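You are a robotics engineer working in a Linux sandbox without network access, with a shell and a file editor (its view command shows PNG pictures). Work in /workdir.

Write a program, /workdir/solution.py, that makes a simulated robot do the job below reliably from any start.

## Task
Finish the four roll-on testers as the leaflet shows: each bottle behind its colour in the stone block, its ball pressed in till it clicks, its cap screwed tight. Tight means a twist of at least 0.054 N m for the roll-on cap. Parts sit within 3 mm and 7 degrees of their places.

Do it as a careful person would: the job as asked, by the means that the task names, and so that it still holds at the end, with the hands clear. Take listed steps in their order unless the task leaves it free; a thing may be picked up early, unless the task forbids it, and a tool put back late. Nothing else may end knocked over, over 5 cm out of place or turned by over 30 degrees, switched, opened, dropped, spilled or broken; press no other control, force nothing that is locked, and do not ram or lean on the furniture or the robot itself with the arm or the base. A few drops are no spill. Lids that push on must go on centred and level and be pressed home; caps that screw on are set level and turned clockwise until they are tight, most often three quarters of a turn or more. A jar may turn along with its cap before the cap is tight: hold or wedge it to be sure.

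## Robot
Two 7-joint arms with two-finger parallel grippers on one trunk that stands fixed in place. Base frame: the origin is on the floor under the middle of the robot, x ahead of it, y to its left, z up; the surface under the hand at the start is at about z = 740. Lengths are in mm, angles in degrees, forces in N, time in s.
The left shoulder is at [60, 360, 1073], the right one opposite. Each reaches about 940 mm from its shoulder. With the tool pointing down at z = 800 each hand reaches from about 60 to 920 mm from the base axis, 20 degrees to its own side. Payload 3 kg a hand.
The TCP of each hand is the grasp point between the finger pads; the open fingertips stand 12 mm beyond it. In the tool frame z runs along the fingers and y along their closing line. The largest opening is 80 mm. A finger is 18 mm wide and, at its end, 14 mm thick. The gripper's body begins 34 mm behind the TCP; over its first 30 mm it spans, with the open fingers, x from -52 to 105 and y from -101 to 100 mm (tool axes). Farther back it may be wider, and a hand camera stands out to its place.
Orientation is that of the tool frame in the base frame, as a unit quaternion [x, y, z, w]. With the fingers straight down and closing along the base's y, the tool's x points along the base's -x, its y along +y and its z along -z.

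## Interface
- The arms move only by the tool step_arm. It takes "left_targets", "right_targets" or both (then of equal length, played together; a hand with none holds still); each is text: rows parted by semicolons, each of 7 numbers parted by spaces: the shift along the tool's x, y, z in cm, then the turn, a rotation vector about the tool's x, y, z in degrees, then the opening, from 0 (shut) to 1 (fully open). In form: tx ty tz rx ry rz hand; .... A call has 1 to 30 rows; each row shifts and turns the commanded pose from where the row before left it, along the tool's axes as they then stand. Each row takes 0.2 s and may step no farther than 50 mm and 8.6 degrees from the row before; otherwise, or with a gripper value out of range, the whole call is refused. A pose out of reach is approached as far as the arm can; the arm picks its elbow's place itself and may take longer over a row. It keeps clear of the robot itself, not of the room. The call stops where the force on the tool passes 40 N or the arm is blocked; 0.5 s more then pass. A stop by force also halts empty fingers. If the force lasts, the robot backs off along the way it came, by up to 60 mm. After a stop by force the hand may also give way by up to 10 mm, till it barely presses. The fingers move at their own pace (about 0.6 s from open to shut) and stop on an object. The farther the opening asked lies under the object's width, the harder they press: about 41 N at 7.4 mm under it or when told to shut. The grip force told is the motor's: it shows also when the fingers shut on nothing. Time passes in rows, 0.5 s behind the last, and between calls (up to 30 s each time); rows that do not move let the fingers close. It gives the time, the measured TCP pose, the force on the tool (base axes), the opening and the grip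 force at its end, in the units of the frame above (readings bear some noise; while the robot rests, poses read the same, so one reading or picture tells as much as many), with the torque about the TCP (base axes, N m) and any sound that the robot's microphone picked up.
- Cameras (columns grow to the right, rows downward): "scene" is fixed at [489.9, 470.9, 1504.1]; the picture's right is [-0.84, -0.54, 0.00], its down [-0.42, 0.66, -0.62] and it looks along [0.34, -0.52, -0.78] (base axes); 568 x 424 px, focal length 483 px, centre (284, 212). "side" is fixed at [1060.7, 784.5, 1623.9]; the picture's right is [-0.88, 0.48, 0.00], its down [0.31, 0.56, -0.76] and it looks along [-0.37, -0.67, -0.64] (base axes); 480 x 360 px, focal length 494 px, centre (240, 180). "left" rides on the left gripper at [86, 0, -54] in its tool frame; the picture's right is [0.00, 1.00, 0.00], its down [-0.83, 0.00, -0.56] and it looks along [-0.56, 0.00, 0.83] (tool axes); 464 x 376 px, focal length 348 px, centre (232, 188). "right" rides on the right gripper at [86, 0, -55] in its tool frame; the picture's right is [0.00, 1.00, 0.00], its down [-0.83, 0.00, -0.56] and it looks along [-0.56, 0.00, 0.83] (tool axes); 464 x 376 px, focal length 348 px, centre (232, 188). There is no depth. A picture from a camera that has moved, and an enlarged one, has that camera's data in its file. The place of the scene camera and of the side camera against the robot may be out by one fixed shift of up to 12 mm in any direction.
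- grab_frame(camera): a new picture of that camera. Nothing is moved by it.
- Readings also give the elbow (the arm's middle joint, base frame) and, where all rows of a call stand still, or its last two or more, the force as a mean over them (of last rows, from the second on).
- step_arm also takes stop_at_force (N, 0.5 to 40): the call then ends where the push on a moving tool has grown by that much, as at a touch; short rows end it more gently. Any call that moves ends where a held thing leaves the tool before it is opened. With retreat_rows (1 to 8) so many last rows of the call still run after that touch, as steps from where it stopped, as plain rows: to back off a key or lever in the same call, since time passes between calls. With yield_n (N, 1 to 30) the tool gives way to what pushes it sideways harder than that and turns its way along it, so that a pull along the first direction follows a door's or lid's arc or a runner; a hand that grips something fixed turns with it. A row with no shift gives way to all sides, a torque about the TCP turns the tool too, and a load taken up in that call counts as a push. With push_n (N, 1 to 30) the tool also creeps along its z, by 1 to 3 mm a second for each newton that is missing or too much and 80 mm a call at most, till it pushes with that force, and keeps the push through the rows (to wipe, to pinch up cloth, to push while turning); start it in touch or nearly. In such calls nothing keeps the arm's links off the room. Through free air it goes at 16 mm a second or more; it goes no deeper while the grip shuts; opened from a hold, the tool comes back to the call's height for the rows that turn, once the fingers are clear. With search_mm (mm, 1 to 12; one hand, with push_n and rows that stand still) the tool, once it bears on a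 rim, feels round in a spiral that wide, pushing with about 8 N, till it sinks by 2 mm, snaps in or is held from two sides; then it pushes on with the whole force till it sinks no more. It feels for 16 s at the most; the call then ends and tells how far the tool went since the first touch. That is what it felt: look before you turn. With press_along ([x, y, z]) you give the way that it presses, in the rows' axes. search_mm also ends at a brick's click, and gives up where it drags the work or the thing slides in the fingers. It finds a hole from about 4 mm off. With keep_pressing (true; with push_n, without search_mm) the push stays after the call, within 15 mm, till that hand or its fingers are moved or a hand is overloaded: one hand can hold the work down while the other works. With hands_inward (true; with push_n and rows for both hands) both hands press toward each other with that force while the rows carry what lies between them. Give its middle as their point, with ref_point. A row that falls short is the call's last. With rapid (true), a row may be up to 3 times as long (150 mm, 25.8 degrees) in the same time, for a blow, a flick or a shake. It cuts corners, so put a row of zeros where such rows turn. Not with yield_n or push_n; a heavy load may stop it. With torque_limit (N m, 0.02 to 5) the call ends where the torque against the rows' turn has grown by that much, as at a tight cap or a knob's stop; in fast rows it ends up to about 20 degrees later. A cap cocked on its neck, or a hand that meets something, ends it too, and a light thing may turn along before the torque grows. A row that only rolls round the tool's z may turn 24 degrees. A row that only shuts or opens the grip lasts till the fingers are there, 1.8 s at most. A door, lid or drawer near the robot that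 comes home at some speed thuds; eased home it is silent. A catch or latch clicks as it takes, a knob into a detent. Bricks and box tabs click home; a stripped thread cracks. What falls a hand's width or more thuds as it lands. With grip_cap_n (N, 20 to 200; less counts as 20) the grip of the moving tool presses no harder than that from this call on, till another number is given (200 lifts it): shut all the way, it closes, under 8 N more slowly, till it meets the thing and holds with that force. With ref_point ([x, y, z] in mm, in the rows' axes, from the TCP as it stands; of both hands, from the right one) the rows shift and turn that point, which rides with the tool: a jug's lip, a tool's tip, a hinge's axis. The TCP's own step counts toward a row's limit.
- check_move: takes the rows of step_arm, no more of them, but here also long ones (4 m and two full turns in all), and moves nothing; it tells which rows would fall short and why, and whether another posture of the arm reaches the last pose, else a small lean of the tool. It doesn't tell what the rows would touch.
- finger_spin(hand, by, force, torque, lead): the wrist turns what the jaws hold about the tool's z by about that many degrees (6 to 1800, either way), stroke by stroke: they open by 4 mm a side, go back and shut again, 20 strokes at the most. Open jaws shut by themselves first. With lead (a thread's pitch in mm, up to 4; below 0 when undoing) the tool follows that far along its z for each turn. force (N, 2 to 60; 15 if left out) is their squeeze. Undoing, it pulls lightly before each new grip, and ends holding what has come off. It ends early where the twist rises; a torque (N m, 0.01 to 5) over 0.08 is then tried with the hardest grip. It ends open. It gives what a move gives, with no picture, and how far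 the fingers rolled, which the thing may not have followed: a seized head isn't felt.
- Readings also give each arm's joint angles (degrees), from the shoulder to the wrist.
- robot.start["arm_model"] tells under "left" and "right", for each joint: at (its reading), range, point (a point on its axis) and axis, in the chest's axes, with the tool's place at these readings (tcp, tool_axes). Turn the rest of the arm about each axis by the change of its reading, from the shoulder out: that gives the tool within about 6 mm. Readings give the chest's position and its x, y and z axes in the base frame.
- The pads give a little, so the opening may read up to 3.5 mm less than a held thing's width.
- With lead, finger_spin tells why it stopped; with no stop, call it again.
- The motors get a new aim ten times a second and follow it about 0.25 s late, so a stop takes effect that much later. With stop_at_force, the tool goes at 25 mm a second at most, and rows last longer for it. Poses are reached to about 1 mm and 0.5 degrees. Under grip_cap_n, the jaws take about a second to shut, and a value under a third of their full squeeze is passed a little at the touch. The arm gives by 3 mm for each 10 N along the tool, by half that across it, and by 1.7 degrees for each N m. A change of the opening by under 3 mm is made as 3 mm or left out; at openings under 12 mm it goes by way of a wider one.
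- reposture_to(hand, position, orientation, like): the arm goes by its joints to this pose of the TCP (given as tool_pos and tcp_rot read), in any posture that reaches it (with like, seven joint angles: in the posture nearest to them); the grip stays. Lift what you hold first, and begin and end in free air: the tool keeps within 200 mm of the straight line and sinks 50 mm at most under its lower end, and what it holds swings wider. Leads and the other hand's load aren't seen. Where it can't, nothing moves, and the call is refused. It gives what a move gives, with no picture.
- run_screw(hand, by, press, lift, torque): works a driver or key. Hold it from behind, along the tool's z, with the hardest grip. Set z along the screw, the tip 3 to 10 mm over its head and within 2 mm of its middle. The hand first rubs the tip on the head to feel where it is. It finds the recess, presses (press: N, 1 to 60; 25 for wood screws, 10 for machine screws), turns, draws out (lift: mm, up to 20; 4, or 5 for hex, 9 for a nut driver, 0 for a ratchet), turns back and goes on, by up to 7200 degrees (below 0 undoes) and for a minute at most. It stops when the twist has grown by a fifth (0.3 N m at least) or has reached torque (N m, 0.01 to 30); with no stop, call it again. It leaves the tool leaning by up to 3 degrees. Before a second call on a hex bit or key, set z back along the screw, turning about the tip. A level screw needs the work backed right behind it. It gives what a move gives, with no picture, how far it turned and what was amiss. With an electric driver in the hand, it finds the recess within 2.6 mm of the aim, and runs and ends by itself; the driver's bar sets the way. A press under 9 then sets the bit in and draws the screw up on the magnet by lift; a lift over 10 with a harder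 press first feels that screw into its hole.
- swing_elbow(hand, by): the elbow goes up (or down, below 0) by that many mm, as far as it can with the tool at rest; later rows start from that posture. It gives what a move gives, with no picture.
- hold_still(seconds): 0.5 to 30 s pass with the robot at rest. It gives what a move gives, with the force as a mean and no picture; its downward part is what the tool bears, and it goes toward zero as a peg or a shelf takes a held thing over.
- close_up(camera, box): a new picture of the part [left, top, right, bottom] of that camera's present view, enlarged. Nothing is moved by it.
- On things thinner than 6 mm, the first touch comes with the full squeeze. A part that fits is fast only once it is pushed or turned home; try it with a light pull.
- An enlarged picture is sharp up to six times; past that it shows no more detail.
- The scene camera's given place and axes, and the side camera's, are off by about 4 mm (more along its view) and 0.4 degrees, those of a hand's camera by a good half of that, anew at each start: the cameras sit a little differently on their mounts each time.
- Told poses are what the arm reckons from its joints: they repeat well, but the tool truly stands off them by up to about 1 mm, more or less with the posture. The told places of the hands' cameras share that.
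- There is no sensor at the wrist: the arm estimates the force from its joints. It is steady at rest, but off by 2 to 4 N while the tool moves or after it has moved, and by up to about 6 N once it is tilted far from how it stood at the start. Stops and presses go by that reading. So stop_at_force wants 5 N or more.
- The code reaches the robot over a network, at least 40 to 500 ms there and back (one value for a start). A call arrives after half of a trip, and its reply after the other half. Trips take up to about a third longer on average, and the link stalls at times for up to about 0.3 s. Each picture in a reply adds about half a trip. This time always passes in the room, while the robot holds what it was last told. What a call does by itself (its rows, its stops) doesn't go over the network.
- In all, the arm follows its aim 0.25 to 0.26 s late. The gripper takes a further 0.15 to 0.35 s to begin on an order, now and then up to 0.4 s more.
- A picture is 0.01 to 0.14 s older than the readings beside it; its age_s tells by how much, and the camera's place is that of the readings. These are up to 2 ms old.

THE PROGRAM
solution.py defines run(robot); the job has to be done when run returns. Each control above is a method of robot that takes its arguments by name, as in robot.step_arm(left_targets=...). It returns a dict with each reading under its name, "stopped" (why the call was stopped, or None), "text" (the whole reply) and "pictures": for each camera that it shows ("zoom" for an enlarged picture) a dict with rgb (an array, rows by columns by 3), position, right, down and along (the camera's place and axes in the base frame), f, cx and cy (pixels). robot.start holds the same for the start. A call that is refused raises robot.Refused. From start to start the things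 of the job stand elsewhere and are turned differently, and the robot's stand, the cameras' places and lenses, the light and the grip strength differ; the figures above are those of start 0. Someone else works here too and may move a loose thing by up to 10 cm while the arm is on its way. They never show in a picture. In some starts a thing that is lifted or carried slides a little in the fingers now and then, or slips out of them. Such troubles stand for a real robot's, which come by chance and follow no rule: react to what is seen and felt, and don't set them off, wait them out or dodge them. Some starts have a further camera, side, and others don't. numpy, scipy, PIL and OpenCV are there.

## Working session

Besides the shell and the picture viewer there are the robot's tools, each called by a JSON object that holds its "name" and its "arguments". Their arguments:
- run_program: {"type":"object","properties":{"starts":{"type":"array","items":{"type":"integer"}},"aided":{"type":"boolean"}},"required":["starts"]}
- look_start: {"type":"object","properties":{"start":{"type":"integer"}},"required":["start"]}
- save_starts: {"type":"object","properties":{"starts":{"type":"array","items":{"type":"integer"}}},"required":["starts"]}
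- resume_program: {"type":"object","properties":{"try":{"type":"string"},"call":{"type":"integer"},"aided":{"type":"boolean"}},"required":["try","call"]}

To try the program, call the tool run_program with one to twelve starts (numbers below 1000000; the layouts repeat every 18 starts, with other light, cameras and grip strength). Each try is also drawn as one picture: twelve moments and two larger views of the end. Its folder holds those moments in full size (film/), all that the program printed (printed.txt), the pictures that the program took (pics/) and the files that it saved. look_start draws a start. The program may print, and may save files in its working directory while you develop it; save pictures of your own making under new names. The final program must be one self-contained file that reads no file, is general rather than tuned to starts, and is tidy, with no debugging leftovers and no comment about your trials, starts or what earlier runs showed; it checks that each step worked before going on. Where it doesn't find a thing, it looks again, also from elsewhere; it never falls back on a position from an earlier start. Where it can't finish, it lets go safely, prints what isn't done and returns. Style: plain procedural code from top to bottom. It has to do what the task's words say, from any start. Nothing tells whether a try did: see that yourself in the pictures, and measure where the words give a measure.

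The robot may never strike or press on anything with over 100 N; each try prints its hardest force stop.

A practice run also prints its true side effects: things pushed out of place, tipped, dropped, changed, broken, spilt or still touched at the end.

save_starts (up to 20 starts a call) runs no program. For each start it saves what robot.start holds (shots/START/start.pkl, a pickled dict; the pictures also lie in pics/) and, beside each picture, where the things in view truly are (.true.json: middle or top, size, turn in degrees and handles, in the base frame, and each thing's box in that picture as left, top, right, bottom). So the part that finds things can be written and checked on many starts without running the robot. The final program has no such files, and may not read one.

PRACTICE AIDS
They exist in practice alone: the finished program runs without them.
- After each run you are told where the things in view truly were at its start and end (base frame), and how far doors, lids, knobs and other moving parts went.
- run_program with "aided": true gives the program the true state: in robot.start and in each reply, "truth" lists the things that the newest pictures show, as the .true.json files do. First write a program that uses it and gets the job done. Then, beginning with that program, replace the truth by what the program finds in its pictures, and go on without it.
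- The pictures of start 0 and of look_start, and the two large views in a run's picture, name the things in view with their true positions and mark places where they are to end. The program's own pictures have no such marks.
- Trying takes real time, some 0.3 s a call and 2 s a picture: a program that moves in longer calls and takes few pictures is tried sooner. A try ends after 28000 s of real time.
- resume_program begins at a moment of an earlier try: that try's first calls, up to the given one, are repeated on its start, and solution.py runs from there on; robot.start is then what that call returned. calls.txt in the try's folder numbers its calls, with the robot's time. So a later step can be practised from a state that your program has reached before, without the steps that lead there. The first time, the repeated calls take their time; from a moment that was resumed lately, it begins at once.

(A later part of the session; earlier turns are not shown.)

{"name": "run_program", "arguments": {"starts": [9], "aided": true}}

```text
start 9: the program ran to its end; ended at 369 s after 324 calls; force stops 0; side effects: none; picture: runs/014_start9/film.png
truly, at the start (base frame, mm): stone tester block middle [652.0, 71.0, 754.0], turned -77.0 degrees; lavender roll-on bottle middle [640.0, 234.0, 775.0], turned -124.0 degrees; mint roll-on bottle middle [725.0, 216.0, 775.0], turned -133.0 degrees; calendula roll-on bottle middle [520.0, 117.0, 775.0], turned -80.0 degrees; rose roll-on bottle middle [754.0, 298.0, 775.0], turned 130.0 degrees; roller ball middle [709.0, -97.0, 765.0], turned -103.0 degrees; roll-on cap middle [512.0, -50.0, 754.0], turned -126.0 degrees; roller ball middle [699.0, -140.0, 765.0], turned -103.0 degrees; roll-on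 cap middle [565.0, -59.0, 754.0], turned -71.0 degrees; roller ball middle [689.0, -184.0, 765.0], turned -103.0 degrees; roll-on cap middle [471.0, -126.0, 754.0], turned -93.0 degrees; roller ball middle [678.0, -228.0, 765.0], turned -103.0 degrees; roll-on cap middle [486.0, -206.0, 754.0], turned -110.0 degrees; roller ball holder middle [694.0, -162.0, 751.0], turned -103.0 degrees; roll-on tester leaflet middle [875.0, -75.0, 873.0], turned -95.0 degrees
truly, at the end (base frame, mm): stone tester block middle [650.0, 71.0, 754.0], turned -76.0 degrees; lavender roll-on bottle middle [644.0, 140.0, 785.0], turned -123.0 degrees; mint roll-on bottle middle [655.0, 95.0, 785.0], turned -118.0 degrees; calendula roll-on bottle middle [665.0, 50.0, 785.0], turned -110.0 degrees; rose roll-on bottle middle [754.0, 298.0, 775.0], turned 130.0 degrees; roller ball middle [709.0, -97.0, 765.0], turned -103.0 degrees; roll-on cap middle [512.0, -50.0, 754.0], turned -126.0 degrees; roller ball middle [699.0, -140.0, 765.0], turned -103.0 degrees; roll-on cap middle [565.0, -59.0, 754.0], turned -71.0 degrees; roller ball middle [689.0, -184.0, 765.0], turned -103.0 degrees; roll-on cap middle [471.0, -126.0, 754.0], turned -93.0 degrees; roller ball middle [678.0, -228.0, 765.0], turned -103.0 degrees; roll-on cap middle [486.0, -206.0, 754.0], turned -110.0 degrees; sage spray bottle middle [530.0, 561.0, 786.0], turned -90.0 degrees; nettle dropper bottle middle [596.0, 561.0, 791.0], turned -112.0 degrees; roller ball holder middle [694.0, -162.0, 751.0], turned -103.0 degrees
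); the commanded pose is now the measured one
  #291 338s views_from>travel>move r  [457.5, -212.7, 1077.1] F [-0.4, 1.0, -0.4] g 80.0 stopped in row 3 (right hand): the arm was blocked (forearm on something outside); the commanded pose is now t 
green tester, ball: the right arm was stopped: stopped in row 3 (right hand): the arm was blocked (forearm on something outside); the commanded pose is now the measured one
  #299 345s views_from>travel>move r  [458.1, -208.5, 1078.3] F [-0.1, 1.0, -0.4] g 80.0 stopped in row 2 (right hand): the arm was blocked (forearm on something outside); the commanded pose is now t 
green tester, ball: the right arm was stopped: stopped in row 2 (right hand): the arm was blocked (forearm on something outside); the commanded pose is now the measured one
  #307 353s views_from>travel>move r  [458.0, -209.3, 1077.0] F [0.0, 0.7, -0.7] g 80.0 stopped in row 2 (right hand): the arm was blocked (forearm on something outside); the commanded pose is now t 
green tester, ball: the right arm was stopped: stopped in row 2 (right hand): the arm was blocked (forearm on something outside); the commanded pose is now the measured one
  #315 360s views_from>travel>move r  [457.6, -212.7, 1077.4] F [0.8, 1.2, 0.5] g 80.0 stopped in row 3 (right hand): the arm was blocked (forearm on something outside); the commanded pose is now t 
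green tester, ball: the right arm was stopped: stopped in row 3 (right hand): the arm was blocked (forearm on something outside); the commanded pose is now the measured one
  #323 367s views_from>travel>move r  [458.7, -207.2, 1078.7] F [-1.3, 1.0, 0.2] g 80.0 stopped in row 2 (right hand): the arm was blocked (forearm on something outside); the commanded pose is now t 
green tester, ball: the right arm was stopped: stopped in row 2 (right hand): the arm was blocked (forearm on something outside); the commanded pose is now the measured one
  #324 368s park>travel>move r  [457.1, -220.6, 1076.0] F [-0.7, 1.0, 0.5] g 80.0 stopped in row 2 (right hand): the arm was blocked (forearm on something outside); the commanded pose is now t 
while clearing the hands: the right arm was stopped: stopped in row 2 (right hand): the arm was blocked (forearm on something outside); the commanded pose is now the measured one
Not done: orange bottle, pink bottle, purple ball, green ball, orange ball, pink ball, purple cap, green cap, orange cap, pink cap



.
.
.
.
.
.
.
.
.
.
.
.
.
.
.
.
.
.
.
.
.
.
.
.
.
.
.
.
.
.
.
.
.
.
.
.
.
.
.
.
```

```bash
cd /workdir; ls runs; ls runs/014_start9; wc -l src/*.py; cat src/10_head.py src/20_motion.py
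```

```text
002_start3
003_start3
004_start3
005_start3
006_start3
007_start3
008_start3
009_start3
010_start9
011_start0
011_start14
011_start5
013_start1
013_start20
013_start4
014_start9
calls.txt
data.pkl
film
film.png
pics
printed.txt
solution.py
   84 src/10_head.py
  259 src/20_motion.py
  394 src/30_vision.py
  111 src/40_survey.py
  195 src/50_plan.py
  387 src/60_skills.py
   32 src/70_run.py
 1462 total
"""Finishes four roll-on testers: bottles into the stone block, balls pressed in, caps screwed tight.

Lengths are in mm, angles in degrees, forces in N. A pose is (x, y, z, yaw, tilt) in the base frame.
A part's pose gives its middle; its tilt is 0 when it stands and 90 or -90 when it lies.
A tool's pose gives its TCP; its tilt is 0 when the fingers point straight down, and the tilt turns it
about the fingers' closing line.
"""
import cv2
import numpy as np
from scipy.optimize import least_squares
from scipy.spatial.transform import Rotation

HANDS = ("left", "right")
SIDE = {"left": 1, "right": -1}
UP = np.array([0, 0, 1, 0, 0])
FINGERS_DOWN = np.diag([-1.0, 1.0, -1.0])

# The block's and the holder's poses give the middles of their tops, the leaflet's that of its front foot.
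COLOURS = ("purple", "green", "orange", "pink")
BLOCK_SIZE = (192, 68, 28)
HOLES = np.array([[x, 10, 0] for x in (-69, -23, 23, 69)], float)
HOLE_RADIUS, HOLE_DEPTH = 10.3, 18
PATCH_Y, PATCH_SIZE = -19.5, (37.5, 20)
HOLDER_SIZE = (176, 40, 22)
SOCKETS = np.array([[x, 0, 0] for x in (-67.5, -22.5, 22.5, 67.5)], float)
LEAFLET_WIDTH, LEAFLET_DEPTH, LEAFLET_HEIGHT, LEAFLET_SLOPE = 420, 193, 265, 1.88

# Each part is round. pieces: its convex pieces, as (height over its middle, radius);
# grip: the height of the TCP over its middle; seat: the height of its middle over the block when it is home.
PARTS = {
    "bottle": dict(length=70, radius=10, grip=14, seat=17, bands=[(-19.1, 10.1), (18.6, 10.1)],
                   pieces=[[(-35, 9.7), (-34, 10.2), (19.2, 10.2), (23.6, 7.5)], [(23.6, 7.5), (27, 7.9), (32, 7.9), (35, 7.2)]]),
    "ball": dict(length=22, radius=7, grip=11.3, seat=55.5, bands=[],
                 pieces=[[(-3, 7.25), (6, 7.25), (9.4, 5), (11, 2)], [(-11, 5), (-3, 5.4)]]),
    "cap": dict(length=29, radius=10.5, grip=10.5, seat=56, bands=[],
                pieces=[[(-14.5, 10.45), (13.7, 10.45), (14.6, 9.5)]]),
}
STEM = 8
THREAD_TURN, THREAD_RISE = 720, 6
AREA = ((330, 960), (-520, 470))


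class Trouble(Exception):
    """A step did not go as it should."""


def turn_of(pose):
    """Rotation matrices of one pose or of an array of poses."""
    pose = np.asarray(pose, float)
    yaw, tilt = np.radians(pose[..., 3]), np.radians(pose[..., 4])
    cy, sy, ct, st = np.cos(yaw), np.sin(yaw), np.cos(tilt), np.sin(tilt)
    rows = [cy * ct, -sy, -cy * st, sy * ct, cy, -sy * st, st, 0 * st, ct]
    return np.stack(rows, -1).reshape(*pose.shape[:-1], 3, 3)


def to_base(pose, points):
    """Points given in the frame of a pose (or of each of many poses), in the base frame."""
    pose = np.asarray(pose, float)
    return np.atleast_2d(points) @ np.swapaxes(turn_of(pose), -1, -2) + pose[..., None, :3]


def to_frame(pose, points):
    return (points - pose[:3]) @ turn_of(pose)


def lies(part):
    return abs(abs(part["pose"][4]) - 90) < 45


def wrap(angle):
    return (angle + 180) % 360 - 180


def bearing(vector):
    return np.degrees(np.arctan2(vector[..., 1], vector[..., 0]))


def apart(one, other):
    """Distance as seen from above."""
    return np.hypot(one[..., 0] - other[..., 0], one[..., 1] - other[..., 1])


def grid(*axes):
    return np.stack(np.meshgrid(*axes, indexing="ij"), -1).reshape(-1, len(axes)).astype(float)
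# ---------------------------------------------------------------- moving the arms

def make_rig(robot):
    start = robot.start
    chest, axes = np.array(start["chest position"]), np.array(start["chest axes"])
    return dict(robot=robot, reply=start,
                shoulder={hand: chest + start["arm_model"][hand]["point"][0] @ axes for hand in HANDS},
                opening={hand: 80.0 for hand in HANDS},
                mount={hand: np.zeros(6) for hand in HANDS},
                tint={hand: None for hand in HANDS},
                load={hand: None for hand in HANDS})


def reading(rig, hand, name):
    return np.array(rig["reply"][f"{hand}_{name}"])


def tool_pose(rig, hand):
    """The measured pose, with the yaw counted the way the wrist has wound."""
    position = reading(rig, hand, "tool_pos")
    turn = Rotation.from_quat(reading(rig, hand, "tcp_rot")).as_matrix() @ FINGERS_DOWN
    wound = bearing(position - rig["shoulder"][hand]) + SIDE[hand] * reading(rig, hand, "joint angles")[6]
    yaw = wound + wrap(np.degrees(np.arctan2(-turn[0, 1], turn[1, 1])) - wound)
    return np.array([*position, yaw, np.degrees(np.arctan2(turn[2, 0], turn[2, 2]))])


def between(start, poses, step, turn):
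    """Poses from start through the given ones, at most step and turn from each other."""
    path = []
    for pose in poses:
        gap = pose - start
        count = int(np.ceil(max(np.linalg.norm(gap[:3]) / step, np.hypot(*gap[3:]) / turn, 1)))
        path += [start + gap * (k + 1) / count for k in range(count)]
        start = pose


def rows_along(rig, hand, path):
    """The rows that take the tool from where it stands along a path."""
    position = reading(rig, hand, "tool_pos")
    facing = Rotation.from_quat(reading(rig, hand, "tcp_rot")).as_matrix()
    rows = []
    for pose in path:
        turn = turn_of(pose) @ FINGERS_DOWN
        rows.append([*(pose[:3] - position) @ facing / 10,
                     *Rotation.from_matrix(facing.T @ turn).as_rotvec(degrees=True)])
        position, facing = pose[:3], turn
    return rows


def as_targets(rig, hand, rows):
    opening = rig["opening"][hand] / 80
    return {f"{hand}_targets": ";".join(" ".join(f"{value:.4f}" for value in (*row, opening)) for row in rows)}


def play(rig, hand, rows, **options):
    """Plays rows; gives the reason if they were stopped."""
    for first in range(0, len(rows), 30):
        rig["reply"] = rig["robot"].step_arm(**as_targets(rig, hand, rows[first:first + 30]), **options)
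        if rig["reply"]["stopped"]:
            break
    return rig["reply"]["stopped"]


def still(count):
    return [[0] * 6] * count


def move(rig, hand, poses, step=45, tolerance=0.8):
    """Goes through the poses in free air and makes sure of the last one."""
    for _ in range(3):
        path = between(tool_pose(rig, hand), poses, step, 8)
        stopped = play(rig, hand, rows_along(rig, hand, path) + still(1))
        if stopped:
            raise Trouble(f"the {hand} arm was stopped: {stopped}")
        miss = tool_pose(rig, hand) - poses[-1]
        off, turned = np.linalg.norm(miss[:3]), np.hypot(*miss[3:])
        if off < tolerance and turned < tolerance:
            return
        if off > 20 or turned > 6:
            break
        poses = poses[-1:]
    if off > 2.5 or turned > 2:
        raise Trouble(f"the {hand} arm fell short by {off:.0f} mm and {turned:.0f} degrees")


def rows_up(rig, hand, rise, step):
    """Rows that go straight up (or down, below 0), whatever small error the pose has."""
    count = int(np.ceil(abs(rise) / step))
    upward = Rotation.from_quat(reading(rig, hand, "tcp_rot")).inv().apply([0, 0, rise / count / 10])
    return [[*upward, 0, 0, 0]] * count


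def set_opening(rig, hand, opening):
    """Opens or shuts the fingers; gives the opening that they reach."""
    rig["opening"][hand] = float(opening)
    play(rig, hand, still(3))
    return reading(rig, hand, "opening")


def can_reach(rig, hand, poses):
    start = tool_pose(rig, hand)
    for step, turn in ((100, 20), (200, 40), (400, 80)):
        path = between(start, poses, step, turn)
        if len(path) <= 30:
            break
    try:
        verdict = rig["robot"].check_move(**as_targets(rig, hand, rows_along(rig, hand, path)))
    except rig["robot"].Refused:
        return False
    return not verdict.get(f"{hand} hand would fall short")


# ---------------------------------------------------------------- keeping clear of things

def box_points(xs, ys, zs, spacing):
    """Points on the faces of a box."""
    axes = [np.linspace(low, high, int(np.ceil((high - low) / spacing)) + 1) for low, high in (xs, ys, zs)]
    points = grid(*axes)
    return points[((points == points.min(0)) | (points == points.max(0))).any(1)]


FAR = 40.0
PARKED = (440, 400, 320, -45, 0)
WRIST = box_points((-1, 1), (-1, 1), (-1, 1), 0.5)
WRIST *= 65 / np.linalg.norm(WRIST, axis=1, keepdims=True)


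def hand_points(opening):
    """Points on the fingers, and on the rest of the hand with its camera and wrist, in the tool frame."""
    finger = np.vstack([box_points((-9, 9), (0, 14), (-9, 12), 6), box_points((-10, 10), (0, 20), (-22, -14), 7),
                        box_points((-10, 10), (0, 26), (-34, -26), 7)]) + [0, opening / 2, 0]
    rest = [box_points((-22, 22), (-101, 101), (-50, -34), 11), box_points((-32, 32), (-101, 101), (-115, -60), 22),
            box_points((-52, -28), (-15, 15), (-85, -47), 12), box_points((72, 114), (-18, 18), (-90, -48), 11),
            box_points((40, 72), (-8, 8), (-115, -80), 16), box_points((-55, 55), (-95, 95), (-160, -120), 28),
            box_points((-50, 50), (-50, 50), (-260, -180), 33)]
    return np.vstack([finger, finger * [1, -1, 1]]), np.vstack(rest)


def ring_points(rings, count):
    angles = np.linspace(0, 2 * np.pi, count, endpoint=False)
    return np.array([[r * np.cos(a), r * np.sin(a), s] for s, r in rings for a in angles])


def prism(pose, half_x, half_y, radius, top, slope=0.0):
    """An obstacle: a rounded rectangle on the table, raised to a top that may rise along its y."""
    return dict(pose=np.array([*pose[:2], 0, pose[3], 0]), half=(half_x, half_y), radius=radius, top=top, slope=slope)


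def part_prism(part):
    length, radius, pose = PARTS[part["kind"]]["length"], PARTS[part["kind"]]["radius"], part["pose"]
    if abs(abs(pose[4]) - 90) > 45:
        return prism(pose, 0, 0, radius, pose[2] + length / 2)
    return prism(pose, length / 2, radius, 0, pose[2] + radius)


def obstacles(world, but=()):
    """All that stands on the table, without the parts in but. What lies beside the searched area counts as taken."""
    found = [part_prism(part) for part in world["loose"] + fitted_parts(world)
             if not any(apart(part["pose"], other["pose"]) < 6 for other in but)]
    for name, size in (("block", BLOCK_SIZE), ("holder", HOLDER_SIZE)):
        if world[name] is not None:
            found.append(prism(world[name], size[0] / 2, size[1] / 2, 0, world[name][2]))
    found += [prism([650, limit + np.sign(limit) * 100, 0, 0], 400, 100, 0, world["table"] + 110) for limit in AREA[1]]
    if world["leaflet"] is not None:
        middle = [*to_base(world["leaflet"], [0, LEAFLET_DEPTH / 2, 0])[0], *world["leaflet"][3:]]
        found.append(prism(middle, LEAFLET_WIDTH / 2, LEAFLET_DEPTH / 2, 0, world["table"] + LEAFLET_HEIGHT,
                           LEAFLET_SLOPE))
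    return found


def distance_to(thing, table, points):
    """For each set of points, the least distance to an obstacle, as far as FAR."""
    low, high = points.min((0, 1)), points.max((0, 1))
    span = np.hypot(*thing["half"]) + thing["radius"] + FAR
    if thing["top"] + FAR < low[2] or apart(np.clip(thing["pose"][:3], low, high), thing["pose"]) > span:
        return np.full(len(points), FAR)
    local = to_frame(thing["pose"], points)
    beside = np.hypot(*[np.maximum(np.abs(local[..., k]) - thing["half"][k], 0) for k in (0, 1)]) - thing["radius"]
    above = local[..., 2] - thing["top"]
    if thing["slope"]:
        face = table + thing["slope"] * (local[..., 1] + thing["half"][1])
        above = np.maximum(above, (local[..., 2] - face) / np.hypot(1, thing["slope"]))
    return np.minimum(np.hypot(np.maximum(beside, 0), np.maximum(above, 0)).min(1), FAR)


def clearances(rig, hand, world, poses, opening, but=(), load=None):
    """How far the hand, with what it holds, stays from the table and each obstacle (columns) at each pose (rows)."""
    poses = np.atleast_2d(poses)
    fingers, rest = [to_base(poses, points @ FINGERS_DOWN) for points in hand_points(opening)]
    rest = np.concatenate([rest, wrist_point(rig, hand, poses)[:, None] + WRIST], 1)
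    if load is not None:
        rest = np.concatenate([rest, to_base(held_pose(poses, load), ring_points(sum(PARTS[load["kind"]]["pieces"], []), 12))], 1)
    gaps = [np.minimum(distance_to(thing, world["table"], fingers), distance_to(thing, world["table"], rest) * 0.7)
            for thing in obstacles(world, but)]
    return np.column_stack(gaps + [(rest[..., 2].min(1) - world["table"]) * 0.7])


def wrist_point(rig, hand, poses):
    """Where the forearm ends: behind the tool, and off its axis toward the shoulder."""
    axis = turn_of(poses)[..., 2]
    behind = poses[..., :3] + 207 * axis
    inward = rig["shoulder"][hand] - behind
    inward -= axis * (inward * axis).sum(-1, keepdims=True)
    return behind + 88 * inward / np.linalg.norm(inward, axis=-1, keepdims=True)


def slack(rig, hand, poses):
    """How far each pose lies inside the arm's reach and the wrist's winding; below 0, it lies outside."""
    stretch = np.linalg.norm(wrist_point(rig, hand, poses) - rig["shoulder"][hand], axis=-1)
    wound = SIDE[hand] * (poses[..., 3] - bearing(poses[..., :3] - rig["shoulder"][hand]))
    return np.minimum(np.minimum(715 - stretch, stretch - 280), 3 * np.minimum(105 - wound, wound + 195))


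def route(rig, hand, world, start, end, load=None):
    """Poses that lead from start to end: up, across over all that is in the way, and down."""
    for level in np.arange(world["table"] + 110, world["table"] + 420, 20):
        corners = [pose + UP * max(level - pose[2], 0) for pose in (start, end)]
        across = between(corners[0], corners, 15, 8)
        opening = 20 if load else max(rig["opening"][hand], 40)
        if clearances(rig, hand, world, across, opening, load=load).min() > 12:
            break
    return [pose for pose, before in zip(corners + [end], [start] + corners) if np.abs(pose - before).max() > 0.01] or [end]


def travel(rig, hand, world, pose, tolerance=0.8):
    move(rig, hand, route(rig, hand, world, tool_pose(rig, hand), pose, rig["load"][hand]), tolerance=tolerance)


def mirrored(hand, world, pose):
    """A pose given for the left hand and over the table, for either hand."""
    return np.array(pose, float) * [1, SIDE[hand], 1, SIDE[hand], 1] + UP * world["table"]


def park(rig, hand, world):
    pose = mirrored(hand, world, PARKED)
    if np.abs(tool_pose(rig, hand) - pose).max() > 10:
        travel(rig, hand, world, pose, tolerance=5)


def other(hand):
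    return HANDS[1 - HANDS.index(hand)]


def held_pose(tool, load):
    """The pose of a held part. A load keeps the part's middle and tilt as seen from the tool's pose."""
    tool = np.asarray(tool, float)
    middle = to_base(tool, load["offset"])[..., 0, :]
    return np.concatenate([middle, tool[..., 3:] + [0, load["tilt"]]], -1)


def seat_pose(world, slot, kind):
    """Where a part sits when it is home."""
    return np.array([*to_base(world["block"], HOLES[slot] + [0, 0, PARTS[kind]["seat"]])[0], 0, 0])


def fitted_parts(world):
    return [dict(kind=kind, colour=COLOURS[slot], pose=seat_pose(world, slot, kind) + UP * rise)
            for slot, stack in enumerate(world["stacks"]) for kind, rise in stack.items()]
```

```bash
cd /workdir; grep -v '^\.*$' runs/014_start9/printed.txt | cut -c1-220 | head -220
```

```text
mount right [-0.1 -0.4  2.  -0.3  0.2  0.1] table 740.6
mount left [ 0.   0.4 -4.2 -0.2  0.  -0.1] table 740.3
#53 SURVEY table 740.4 block [652.8  71.9 768.4 -77.6   0. ] holder [ 692.7 -163.   762.4 -103.6    0. ] leaflet [780.9 -68.2 740.4 -94.3   0. ] missing 0 [{}, {}, {}, {}] 
      ball[711 -96 765   0   0] ball[ 701 -140  765    0    0] ball[ 691 -184  765    0    0] ball[ 680 -228  765    0    0] purple[641 235 775   0   0] green[727 216 775   0   0] orange[521 118 775   0   0] pink[756 298
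#54 plan purple left cost 0 [641.3 235.  789.4 -15.    0. ] [647.7 141.4 799.4 -15.    0. ] 
    locate purple [641.  234.4 775.4   0.   -0. ] moved [-0.2 -0.6  0.   0. ] q 0.83 err [1.  0.4 0.4] tilt 0
  #58 71s pick_up>close_on>feel_to l {'stop_at_force': 8} [641.0, 234.5, 789.3] F [-0.6, -0.1, 1.4] g 34.2  
    held: true-believed in tool frame [-0.9 -0.2 -0.5] tilt 0 believed -0
    block [653.2  71.9 768.  -77.6  -0. ]
    release [648.1 141.4 799.  -15.    0. ]
  #66 82s bring>put_in>feel_to l {'stop_at_force': 6} [648.3, 141.4, 815.4] F [-0.1, 0.2, 1.2] g 19.0 stopped in row 3 (left hand): the force on the tool changed by as much as was asked; the commanded pose now li 
    held: true-believed in tool frame [-1.2 -0.4  0.6] tilt 0 believed -0
    block [653.1  72.  767.9 -77.6  -0. ]
    release [648.  141.5 798.9 -15.    0. ]
  #72 88s bring>put_in>feel_to l {'stop_at_force': 6} [647.9, 141.1, 815.4] F [-0.5, -0.3, 0.9] g 19.0 stopped in row 4 (left hand): the force on the tool changed by as much as was asked; the commanded pose now li 
  #73 96s bring>put_in>press l {'push_n': 9, 'search_mm': 3} [645.2, 139.2, 799.0] F [-0.6, 1.0, 1.1] g 19.0 stopped in row 2 (left hand): it sank and bears again, or is held from two sides; the commanded pose is now th 
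  #74 97s finish>bring>press l {'push_n': 12} [645.6, 139.3, 798.8] F [-3.9, 2.6, 10.4] g 19.0  
    block [651.7  71.2 767.8 -76.7  -0. ]
    gauge bottle 0 rise 0.72 err [1.5 0.5 0.5] tilt 0
#79 plan green left cost 3 [726.7 215.9 789.4 -90.    0. ] [656.1  95.9 798.8 -75.    0. ] 
    locate green [725.2 216.2 775.4   0.    0. ] moved [-1.5  0.3  0.   0. ] q 0.81 err [0.2 0.2 0.4] tilt 0
  #83 111s pick_up>close_on>feel_to l {'stop_at_force': 8} [725.6, 217.1, 788.9] F [-1.0, -0.9, 1.2] g 34.0  
    held: true-believed in tool frame [0.9 0.1 0.7] tilt 0 believed 0
    block [651.7  71.5 768.5 -76.6  -0. ]
    release [656.1  96.2 799.5 -75.   -0. ]
  #91 121s bring>put_in>feel_to l {'stop_at_force': 6} [655.7, 96.7, 815.3] F [-2.1, -0.3, 0.7] g 19.2 stopped in row 3 (left hand): the force on the tool changed by as much as was asked; the commanded pose now li 
    held: true-believed in tool frame [ 0.8  0.4 -0.2] tilt 0 believed 0
    block [651.5  71.5 768.3 -76.6  -0. ]
    release [655.9  96.1 799.3 -75.   -0. ]
  #98 129s bring>put_in>feel_to l {'stop_at_force': 6} [655.4, 95.9, 815.2] F [-1.4, 1.5, 1.9] g 19.0 stopped in row 4 (left hand): the force on the tool changed by as much as was asked; the commanded pose now li 
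  #99 133s bring>put_in>press l {'push_n': 9, 'search_mm': 3} [654.8, 95.8, 799.0] F [-0.5, 0.8, 1.8] g 19.0 stopped in row 2 (left hand): it sank and bears again, or is held from two sides; the commanded pose is now th 
  #100 134s finish>bring>press l {'push_n': 12} [655.0, 95.8, 798.9] F [-4.7, 3.1, 13.2] g 19.0  
    block [651.9  71.3 768.5 -76.6   0. ]
    gauge bottle 1 rise 0.60 err [1.2 0.9 1.1] tilt 0
#105 plan orange left cost 3 [520.5 118.2 789.4 -45.    0. ] [666.9  51.2 799.5 -75.    0. ] 
    locate orange [521.4 117.  775.4  -0.    0. ] moved [ 0.9 -1.3 -0.  -0. ] q 0.74 err [ 1.4 -0.   0.4] tilt 0
  #109 148s pick_up>close_on>feel_to l {'stop_at_force': 8} [522.3, 117.5, 788.5] F [-0.9, -1.4, 1.4] g 34.0  
    held: true-believed in tool frame [-0.8 -0.2  0.9] tilt 1 believed -0
    block [652.   71.2 768.1 -76.6   0. ]
    release [667.   51.1 799.1 -75.   -0. ]
  #116 157s bring>put_in>feel_to l {'stop_at_force': 6} [666.9, 51.1, 814.8] F [-0.3, -0.4, 0.4] g 19.0 stopped in row 4 (left hand): the force on the tool changed by as much as was asked; the commanded pose now li 
    held: true-believed in tool frame [-0.5  0.2  0.9] tilt 1 believed -0
    block [650.9  70.4 768.4 -79.2   0. ]
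    release [665.1  49.7 799.4 -75.   -0. ]
  #121 164s bring>put_in>feel_to l {'stop_at_force': 6} [665.4, 50.1, 798.4] F [0.2, -0.6, 1.7] g 19.0 stopped in row 6 (left hand): the force on the tool changed by as much as was asked; the commanded pose now li 
  #122 165s finish>bring>press l {'push_n': 12} [665.5, 49.8, 798.2] F [-2.9, 0.9, 12.3] g 19.0  
orange tester, bottle: the block is not where it was seen
#145 SURVEY table 740.4 block [651.4  71.5 768.4 -76.4   0. ] holder [ 693.3 -162.6  762.4 -103.3    0. ] leaflet [780.6 -68.1 740.4 -94.2   0. ] missing 0 [{'bottle': 0}, {'bottle': 0}, {'bottle': np.float64(0.0)}, {}] 
      ball[711 -97 765   0   0] ball[ 701 -140  765    0    0] ball[ 691 -184  765    0    0] ball[ 680 -228  765    0    0] pink[756 298 775   0   0] cap[ 472 -126  755    0    0] cap[512 -50 755   0   0] cap[566 -58 75
#146 arc right [666.5  51.5 799.4 150.    0. ] 60.0
    block [651.   70.1 768.7 -76.4  -0. ]
orange tester, bottle: the bottle does not show in its place
#168 SURVEY table 740.4 block [651.6  71.3 768.4 -76.5   0. ] holder [ 693.1 -162.4  762.4 -103.6    0. ] leaflet [780.9 -67.6 740.4 -94.4   0. ] missing 0 [{'bottle': 0}, {'bottle': 0}, {'bottle': np.float64(0.0)}, {}] 
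      ball[711 -97 765   0   0] ball[ 701 -140  765    0    0] ball[ 691 -184  765    0    0] ball[ 680 -228  765    0    0] pink[756 298 775   0   0] cap[566 -58 755   0   0] cap[ 472 -126  755    0    0] cap[512 -50 75
#169 arc right [666.7  51.3 799.4 150.    0. ] 60.0
    block [651.   70.  768.7 -76.4  -0. ]
orange tester, bottle: the bottle does not show in its place
#191 SURVEY table 740.4 block [651.4  71.4 768.4 -76.7   0. ] holder [ 692.7 -162.8  762.4 -103.6    0. ] leaflet [780.8 -68.3 740.4 -94.3   0. ] missing 0 [{'bottle': 0}, {'bottle': 0}, {'bottle': np.float64(0.0)}, {}] 
      ball[711 -96 765   0   0] ball[ 700 -141  765    0    0] ball[ 690 -184  765    0    0] ball[ 680 -228  765    0    0] pink[756 298 775   0   0] cap[ 472 -127  755    0    0] cap[ 487 -207  755    0    0] cap[566 -
#192 arc right [666.4  51.3 799.4 150.    0. ] 60.0
    block [651.   70.  768.9 -76.4  -0. ]
orange tester, bottle: the bottle does not show in its place
  #203 263s views_from>travel>move r  [456.8, -224.7, 1077.0] F [-1.1, 1.7, -0.2] g 80.0 stopped in row 3 (right hand): the arm was blocked (forearm on something outside); the commanded pose is now t 
orange tester, bottle: the right arm was stopped: stopped in row 3 (right hand): the arm was blocked (forearm on something outside); the commanded pose is now the measured one
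  #211 269s views_from>travel>move r  [458.2, -218.1, 1077.3] F [-2.1, 1.4, 1.8] g 80.0 stopped in row 3 (right hand): the arm was blocked (forearm on something outside); the commanded pose is now t 
pink tester, bottle: the right arm was stopped: stopped in row 3 (right hand): the arm was blocked (forearm on something outside); the commanded pose is now the measured one
  #219 276s views_from>travel>move r  [457.8, -206.3, 1076.5] F [-0.2, 0.7, -0.3] g 80.0 stopped in row 2 (right hand): the arm was blocked (forearm on something outside); the commanded pose is now t 
pink tester, bottle: the right arm was stopped: stopped in row 2 (right hand): the arm was blocked (forearm on something outside); the commanded pose is now the measured one
  #227 283s views_from>travel>move r  [459.3, -209.6, 1077.6] F [0.2, 0.3, -1.1] g 80.0 stopped in row 2 (right hand): the arm was blocked (forearm on something outside); the commanded pose is now t 
pink tester, bottle: the right arm was stopped: stopped in row 2 (right hand): the arm was blocked (forearm on something outside); the commanded pose is now the measured one
  #235 290s views_from>travel>move r  [457.7, -210.8, 1077.2] F [-0.7, 0.9, -1.1] g 80.0 stopped in row 2 (right hand): the arm was blocked (forearm on something outside); the commanded pose is now t 
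pink tester, bottle: the right arm was stopped: stopped in row 2 (right hand): the arm was blocked (forearm on something outside); the commanded pose is now the measured one
  #243 297s views_from>travel>move r  [459.3, -206.3, 1078.0] F [-1.1, 0.7, -0.3] g 80.0 stopped in row 2 (right hand): the arm was blocked (forearm on something outside); the commanded pose is now t 
pink tester, bottle: the right arm was stopped: stopped in row 2 (right hand): the arm was blocked (forearm on something outside); the commanded pose is now the measured one
  #251 304s views_from>travel>move r  [457.6, -211.1, 1077.4] F [-0.3, 1.8, 0.2] g 80.0 stopped in row 3 (right hand): the arm was blocked (forearm on something outside); the commanded pose is now t 
purple tester, ball: the right arm was stopped: stopped in row 3 (right hand): the arm was blocked (forearm on something outside); the commanded pose is now the measured one
  #259 311s views_from>travel>move r  [458.3, -207.0, 1078.1] F [-0.7, -0.5, -0.7] g 80.0 stopped in row 2 (right hand): the arm was blocked (forearm on something outside); the commanded pose is now t 
purple tester, ball: the right arm was stopped: stopped in row 2 (right hand): the arm was blocked (forearm on something outside); the commanded pose is now the measured one
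  #267 318s views_from>travel>move r  [458.4, -208.9, 1076.7] F [-0.6, 0.9, -1.0] g 80.0 stopped in row 2 (right hand): the arm was blocked (forearm on something outside); the commanded pose is now t 
purple tester, ball: the right arm was stopped: stopped in row 2 (right hand): the arm was blocked (forearm on something outside); the commanded pose is now the measured one
  #275 325s views_from>travel>move r  [457.2, -212.1, 1077.0] F [-0.5, 1.1, 0.0] g 80.0 stopped in row 3 (right hand): the arm was blocked (forearm on something outside); the commanded pose is now t 
purple tester, ball: the right arm was stopped: stopped in row 3 (right hand): the arm was blocked (forearm on something outside); the commanded pose is now the measured one
  #283 331s views_from>travel>move r  [457.2, -204.6, 1078.4] F [-1.2, 0.7, -1.6] g 80.0 stopped in row 2 (right hand): the arm was blocked (forearm on something outside); the commanded pose is now t 
purple tester, ball: the right arm was stopped: stopped in row 2 (right hand): the arm was blocked (forearm on something outside); the commanded pose is now the measured one
  #291 338s views_from>travel>move r  [457.5, -212.7, 1077.1] F [-0.4, 1.0, -0.4] g 80.0 stopped in row 3 (right hand): the arm was blocked (forearm on something outside); the commanded pose is now t 
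green tester, ball: the right arm was stopped: stopped in row 3 (right hand): the arm was blocked (forearm on something outside); the commanded pose is now the measured one
  #299 345s views_from>travel>move r  [458.1, -208.5, 1078.3] F [-0.1, 1.0, -0.4] g 80.0 stopped in row 2 (right hand): the arm was blocked (forearm on something outside); the commanded pose is now t 
green tester, ball: the right arm was stopped: stopped in row 2 (right hand): the arm was blocked (forearm on something outside); the commanded pose is now the measured one
  #307 353s views_from>travel>move r  [458.0, -209.3, 1077.0] F [0.0, 0.7, -0.7] g 80.0 stopped in row 2 (right hand): the arm was blocked (forearm on something outside); the commanded pose is now t 
green tester, ball: the right arm was stopped: stopped in row 2 (right hand): the arm was blocked (forearm on something outside); the commanded pose is now the measured one
  #315 360s views_from>travel>move r  [457.6, -212.7, 1077.4] F [0.8, 1.2, 0.5] g 80.0 stopped in row 3 (right hand): the arm was blocked (forearm on something outside); the commanded pose is now t 
green tester, ball: the right arm was stopped: stopped in row 3 (right hand): the arm was blocked (forearm on something outside); the commanded pose is now the measured one
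  #323 367s views_from>travel>move r  [458.7, -207.2, 1078.7] F [-1.3, 1.0, 0.2] g 80.0 stopped in row 2 (right hand): the arm was blocked (forearm on something outside); the commanded pose is now t 
green tester, ball: the right arm was stopped: stopped in row 2 (right hand): the arm was blocked (forearm on something outside); the commanded pose is now the measured one
  #324 368s park>travel>move r  [457.1, -220.6, 1076.0] F [-0.7, 1.0, 0.5] g 80.0 stopped in row 2 (right hand): the arm was blocked (forearm on something outside); the commanded pose is now t 
while clearing the hands: the right arm was stopped: stopped in row 2 (right hand): the arm was blocked (forearm on something outside); the commanded pose is now the measured one
Not done: orange bottle, pink bottle, purple ball, green ball, orange ball, pink ball, purple cap, green cap, orange cap, pink cap
```

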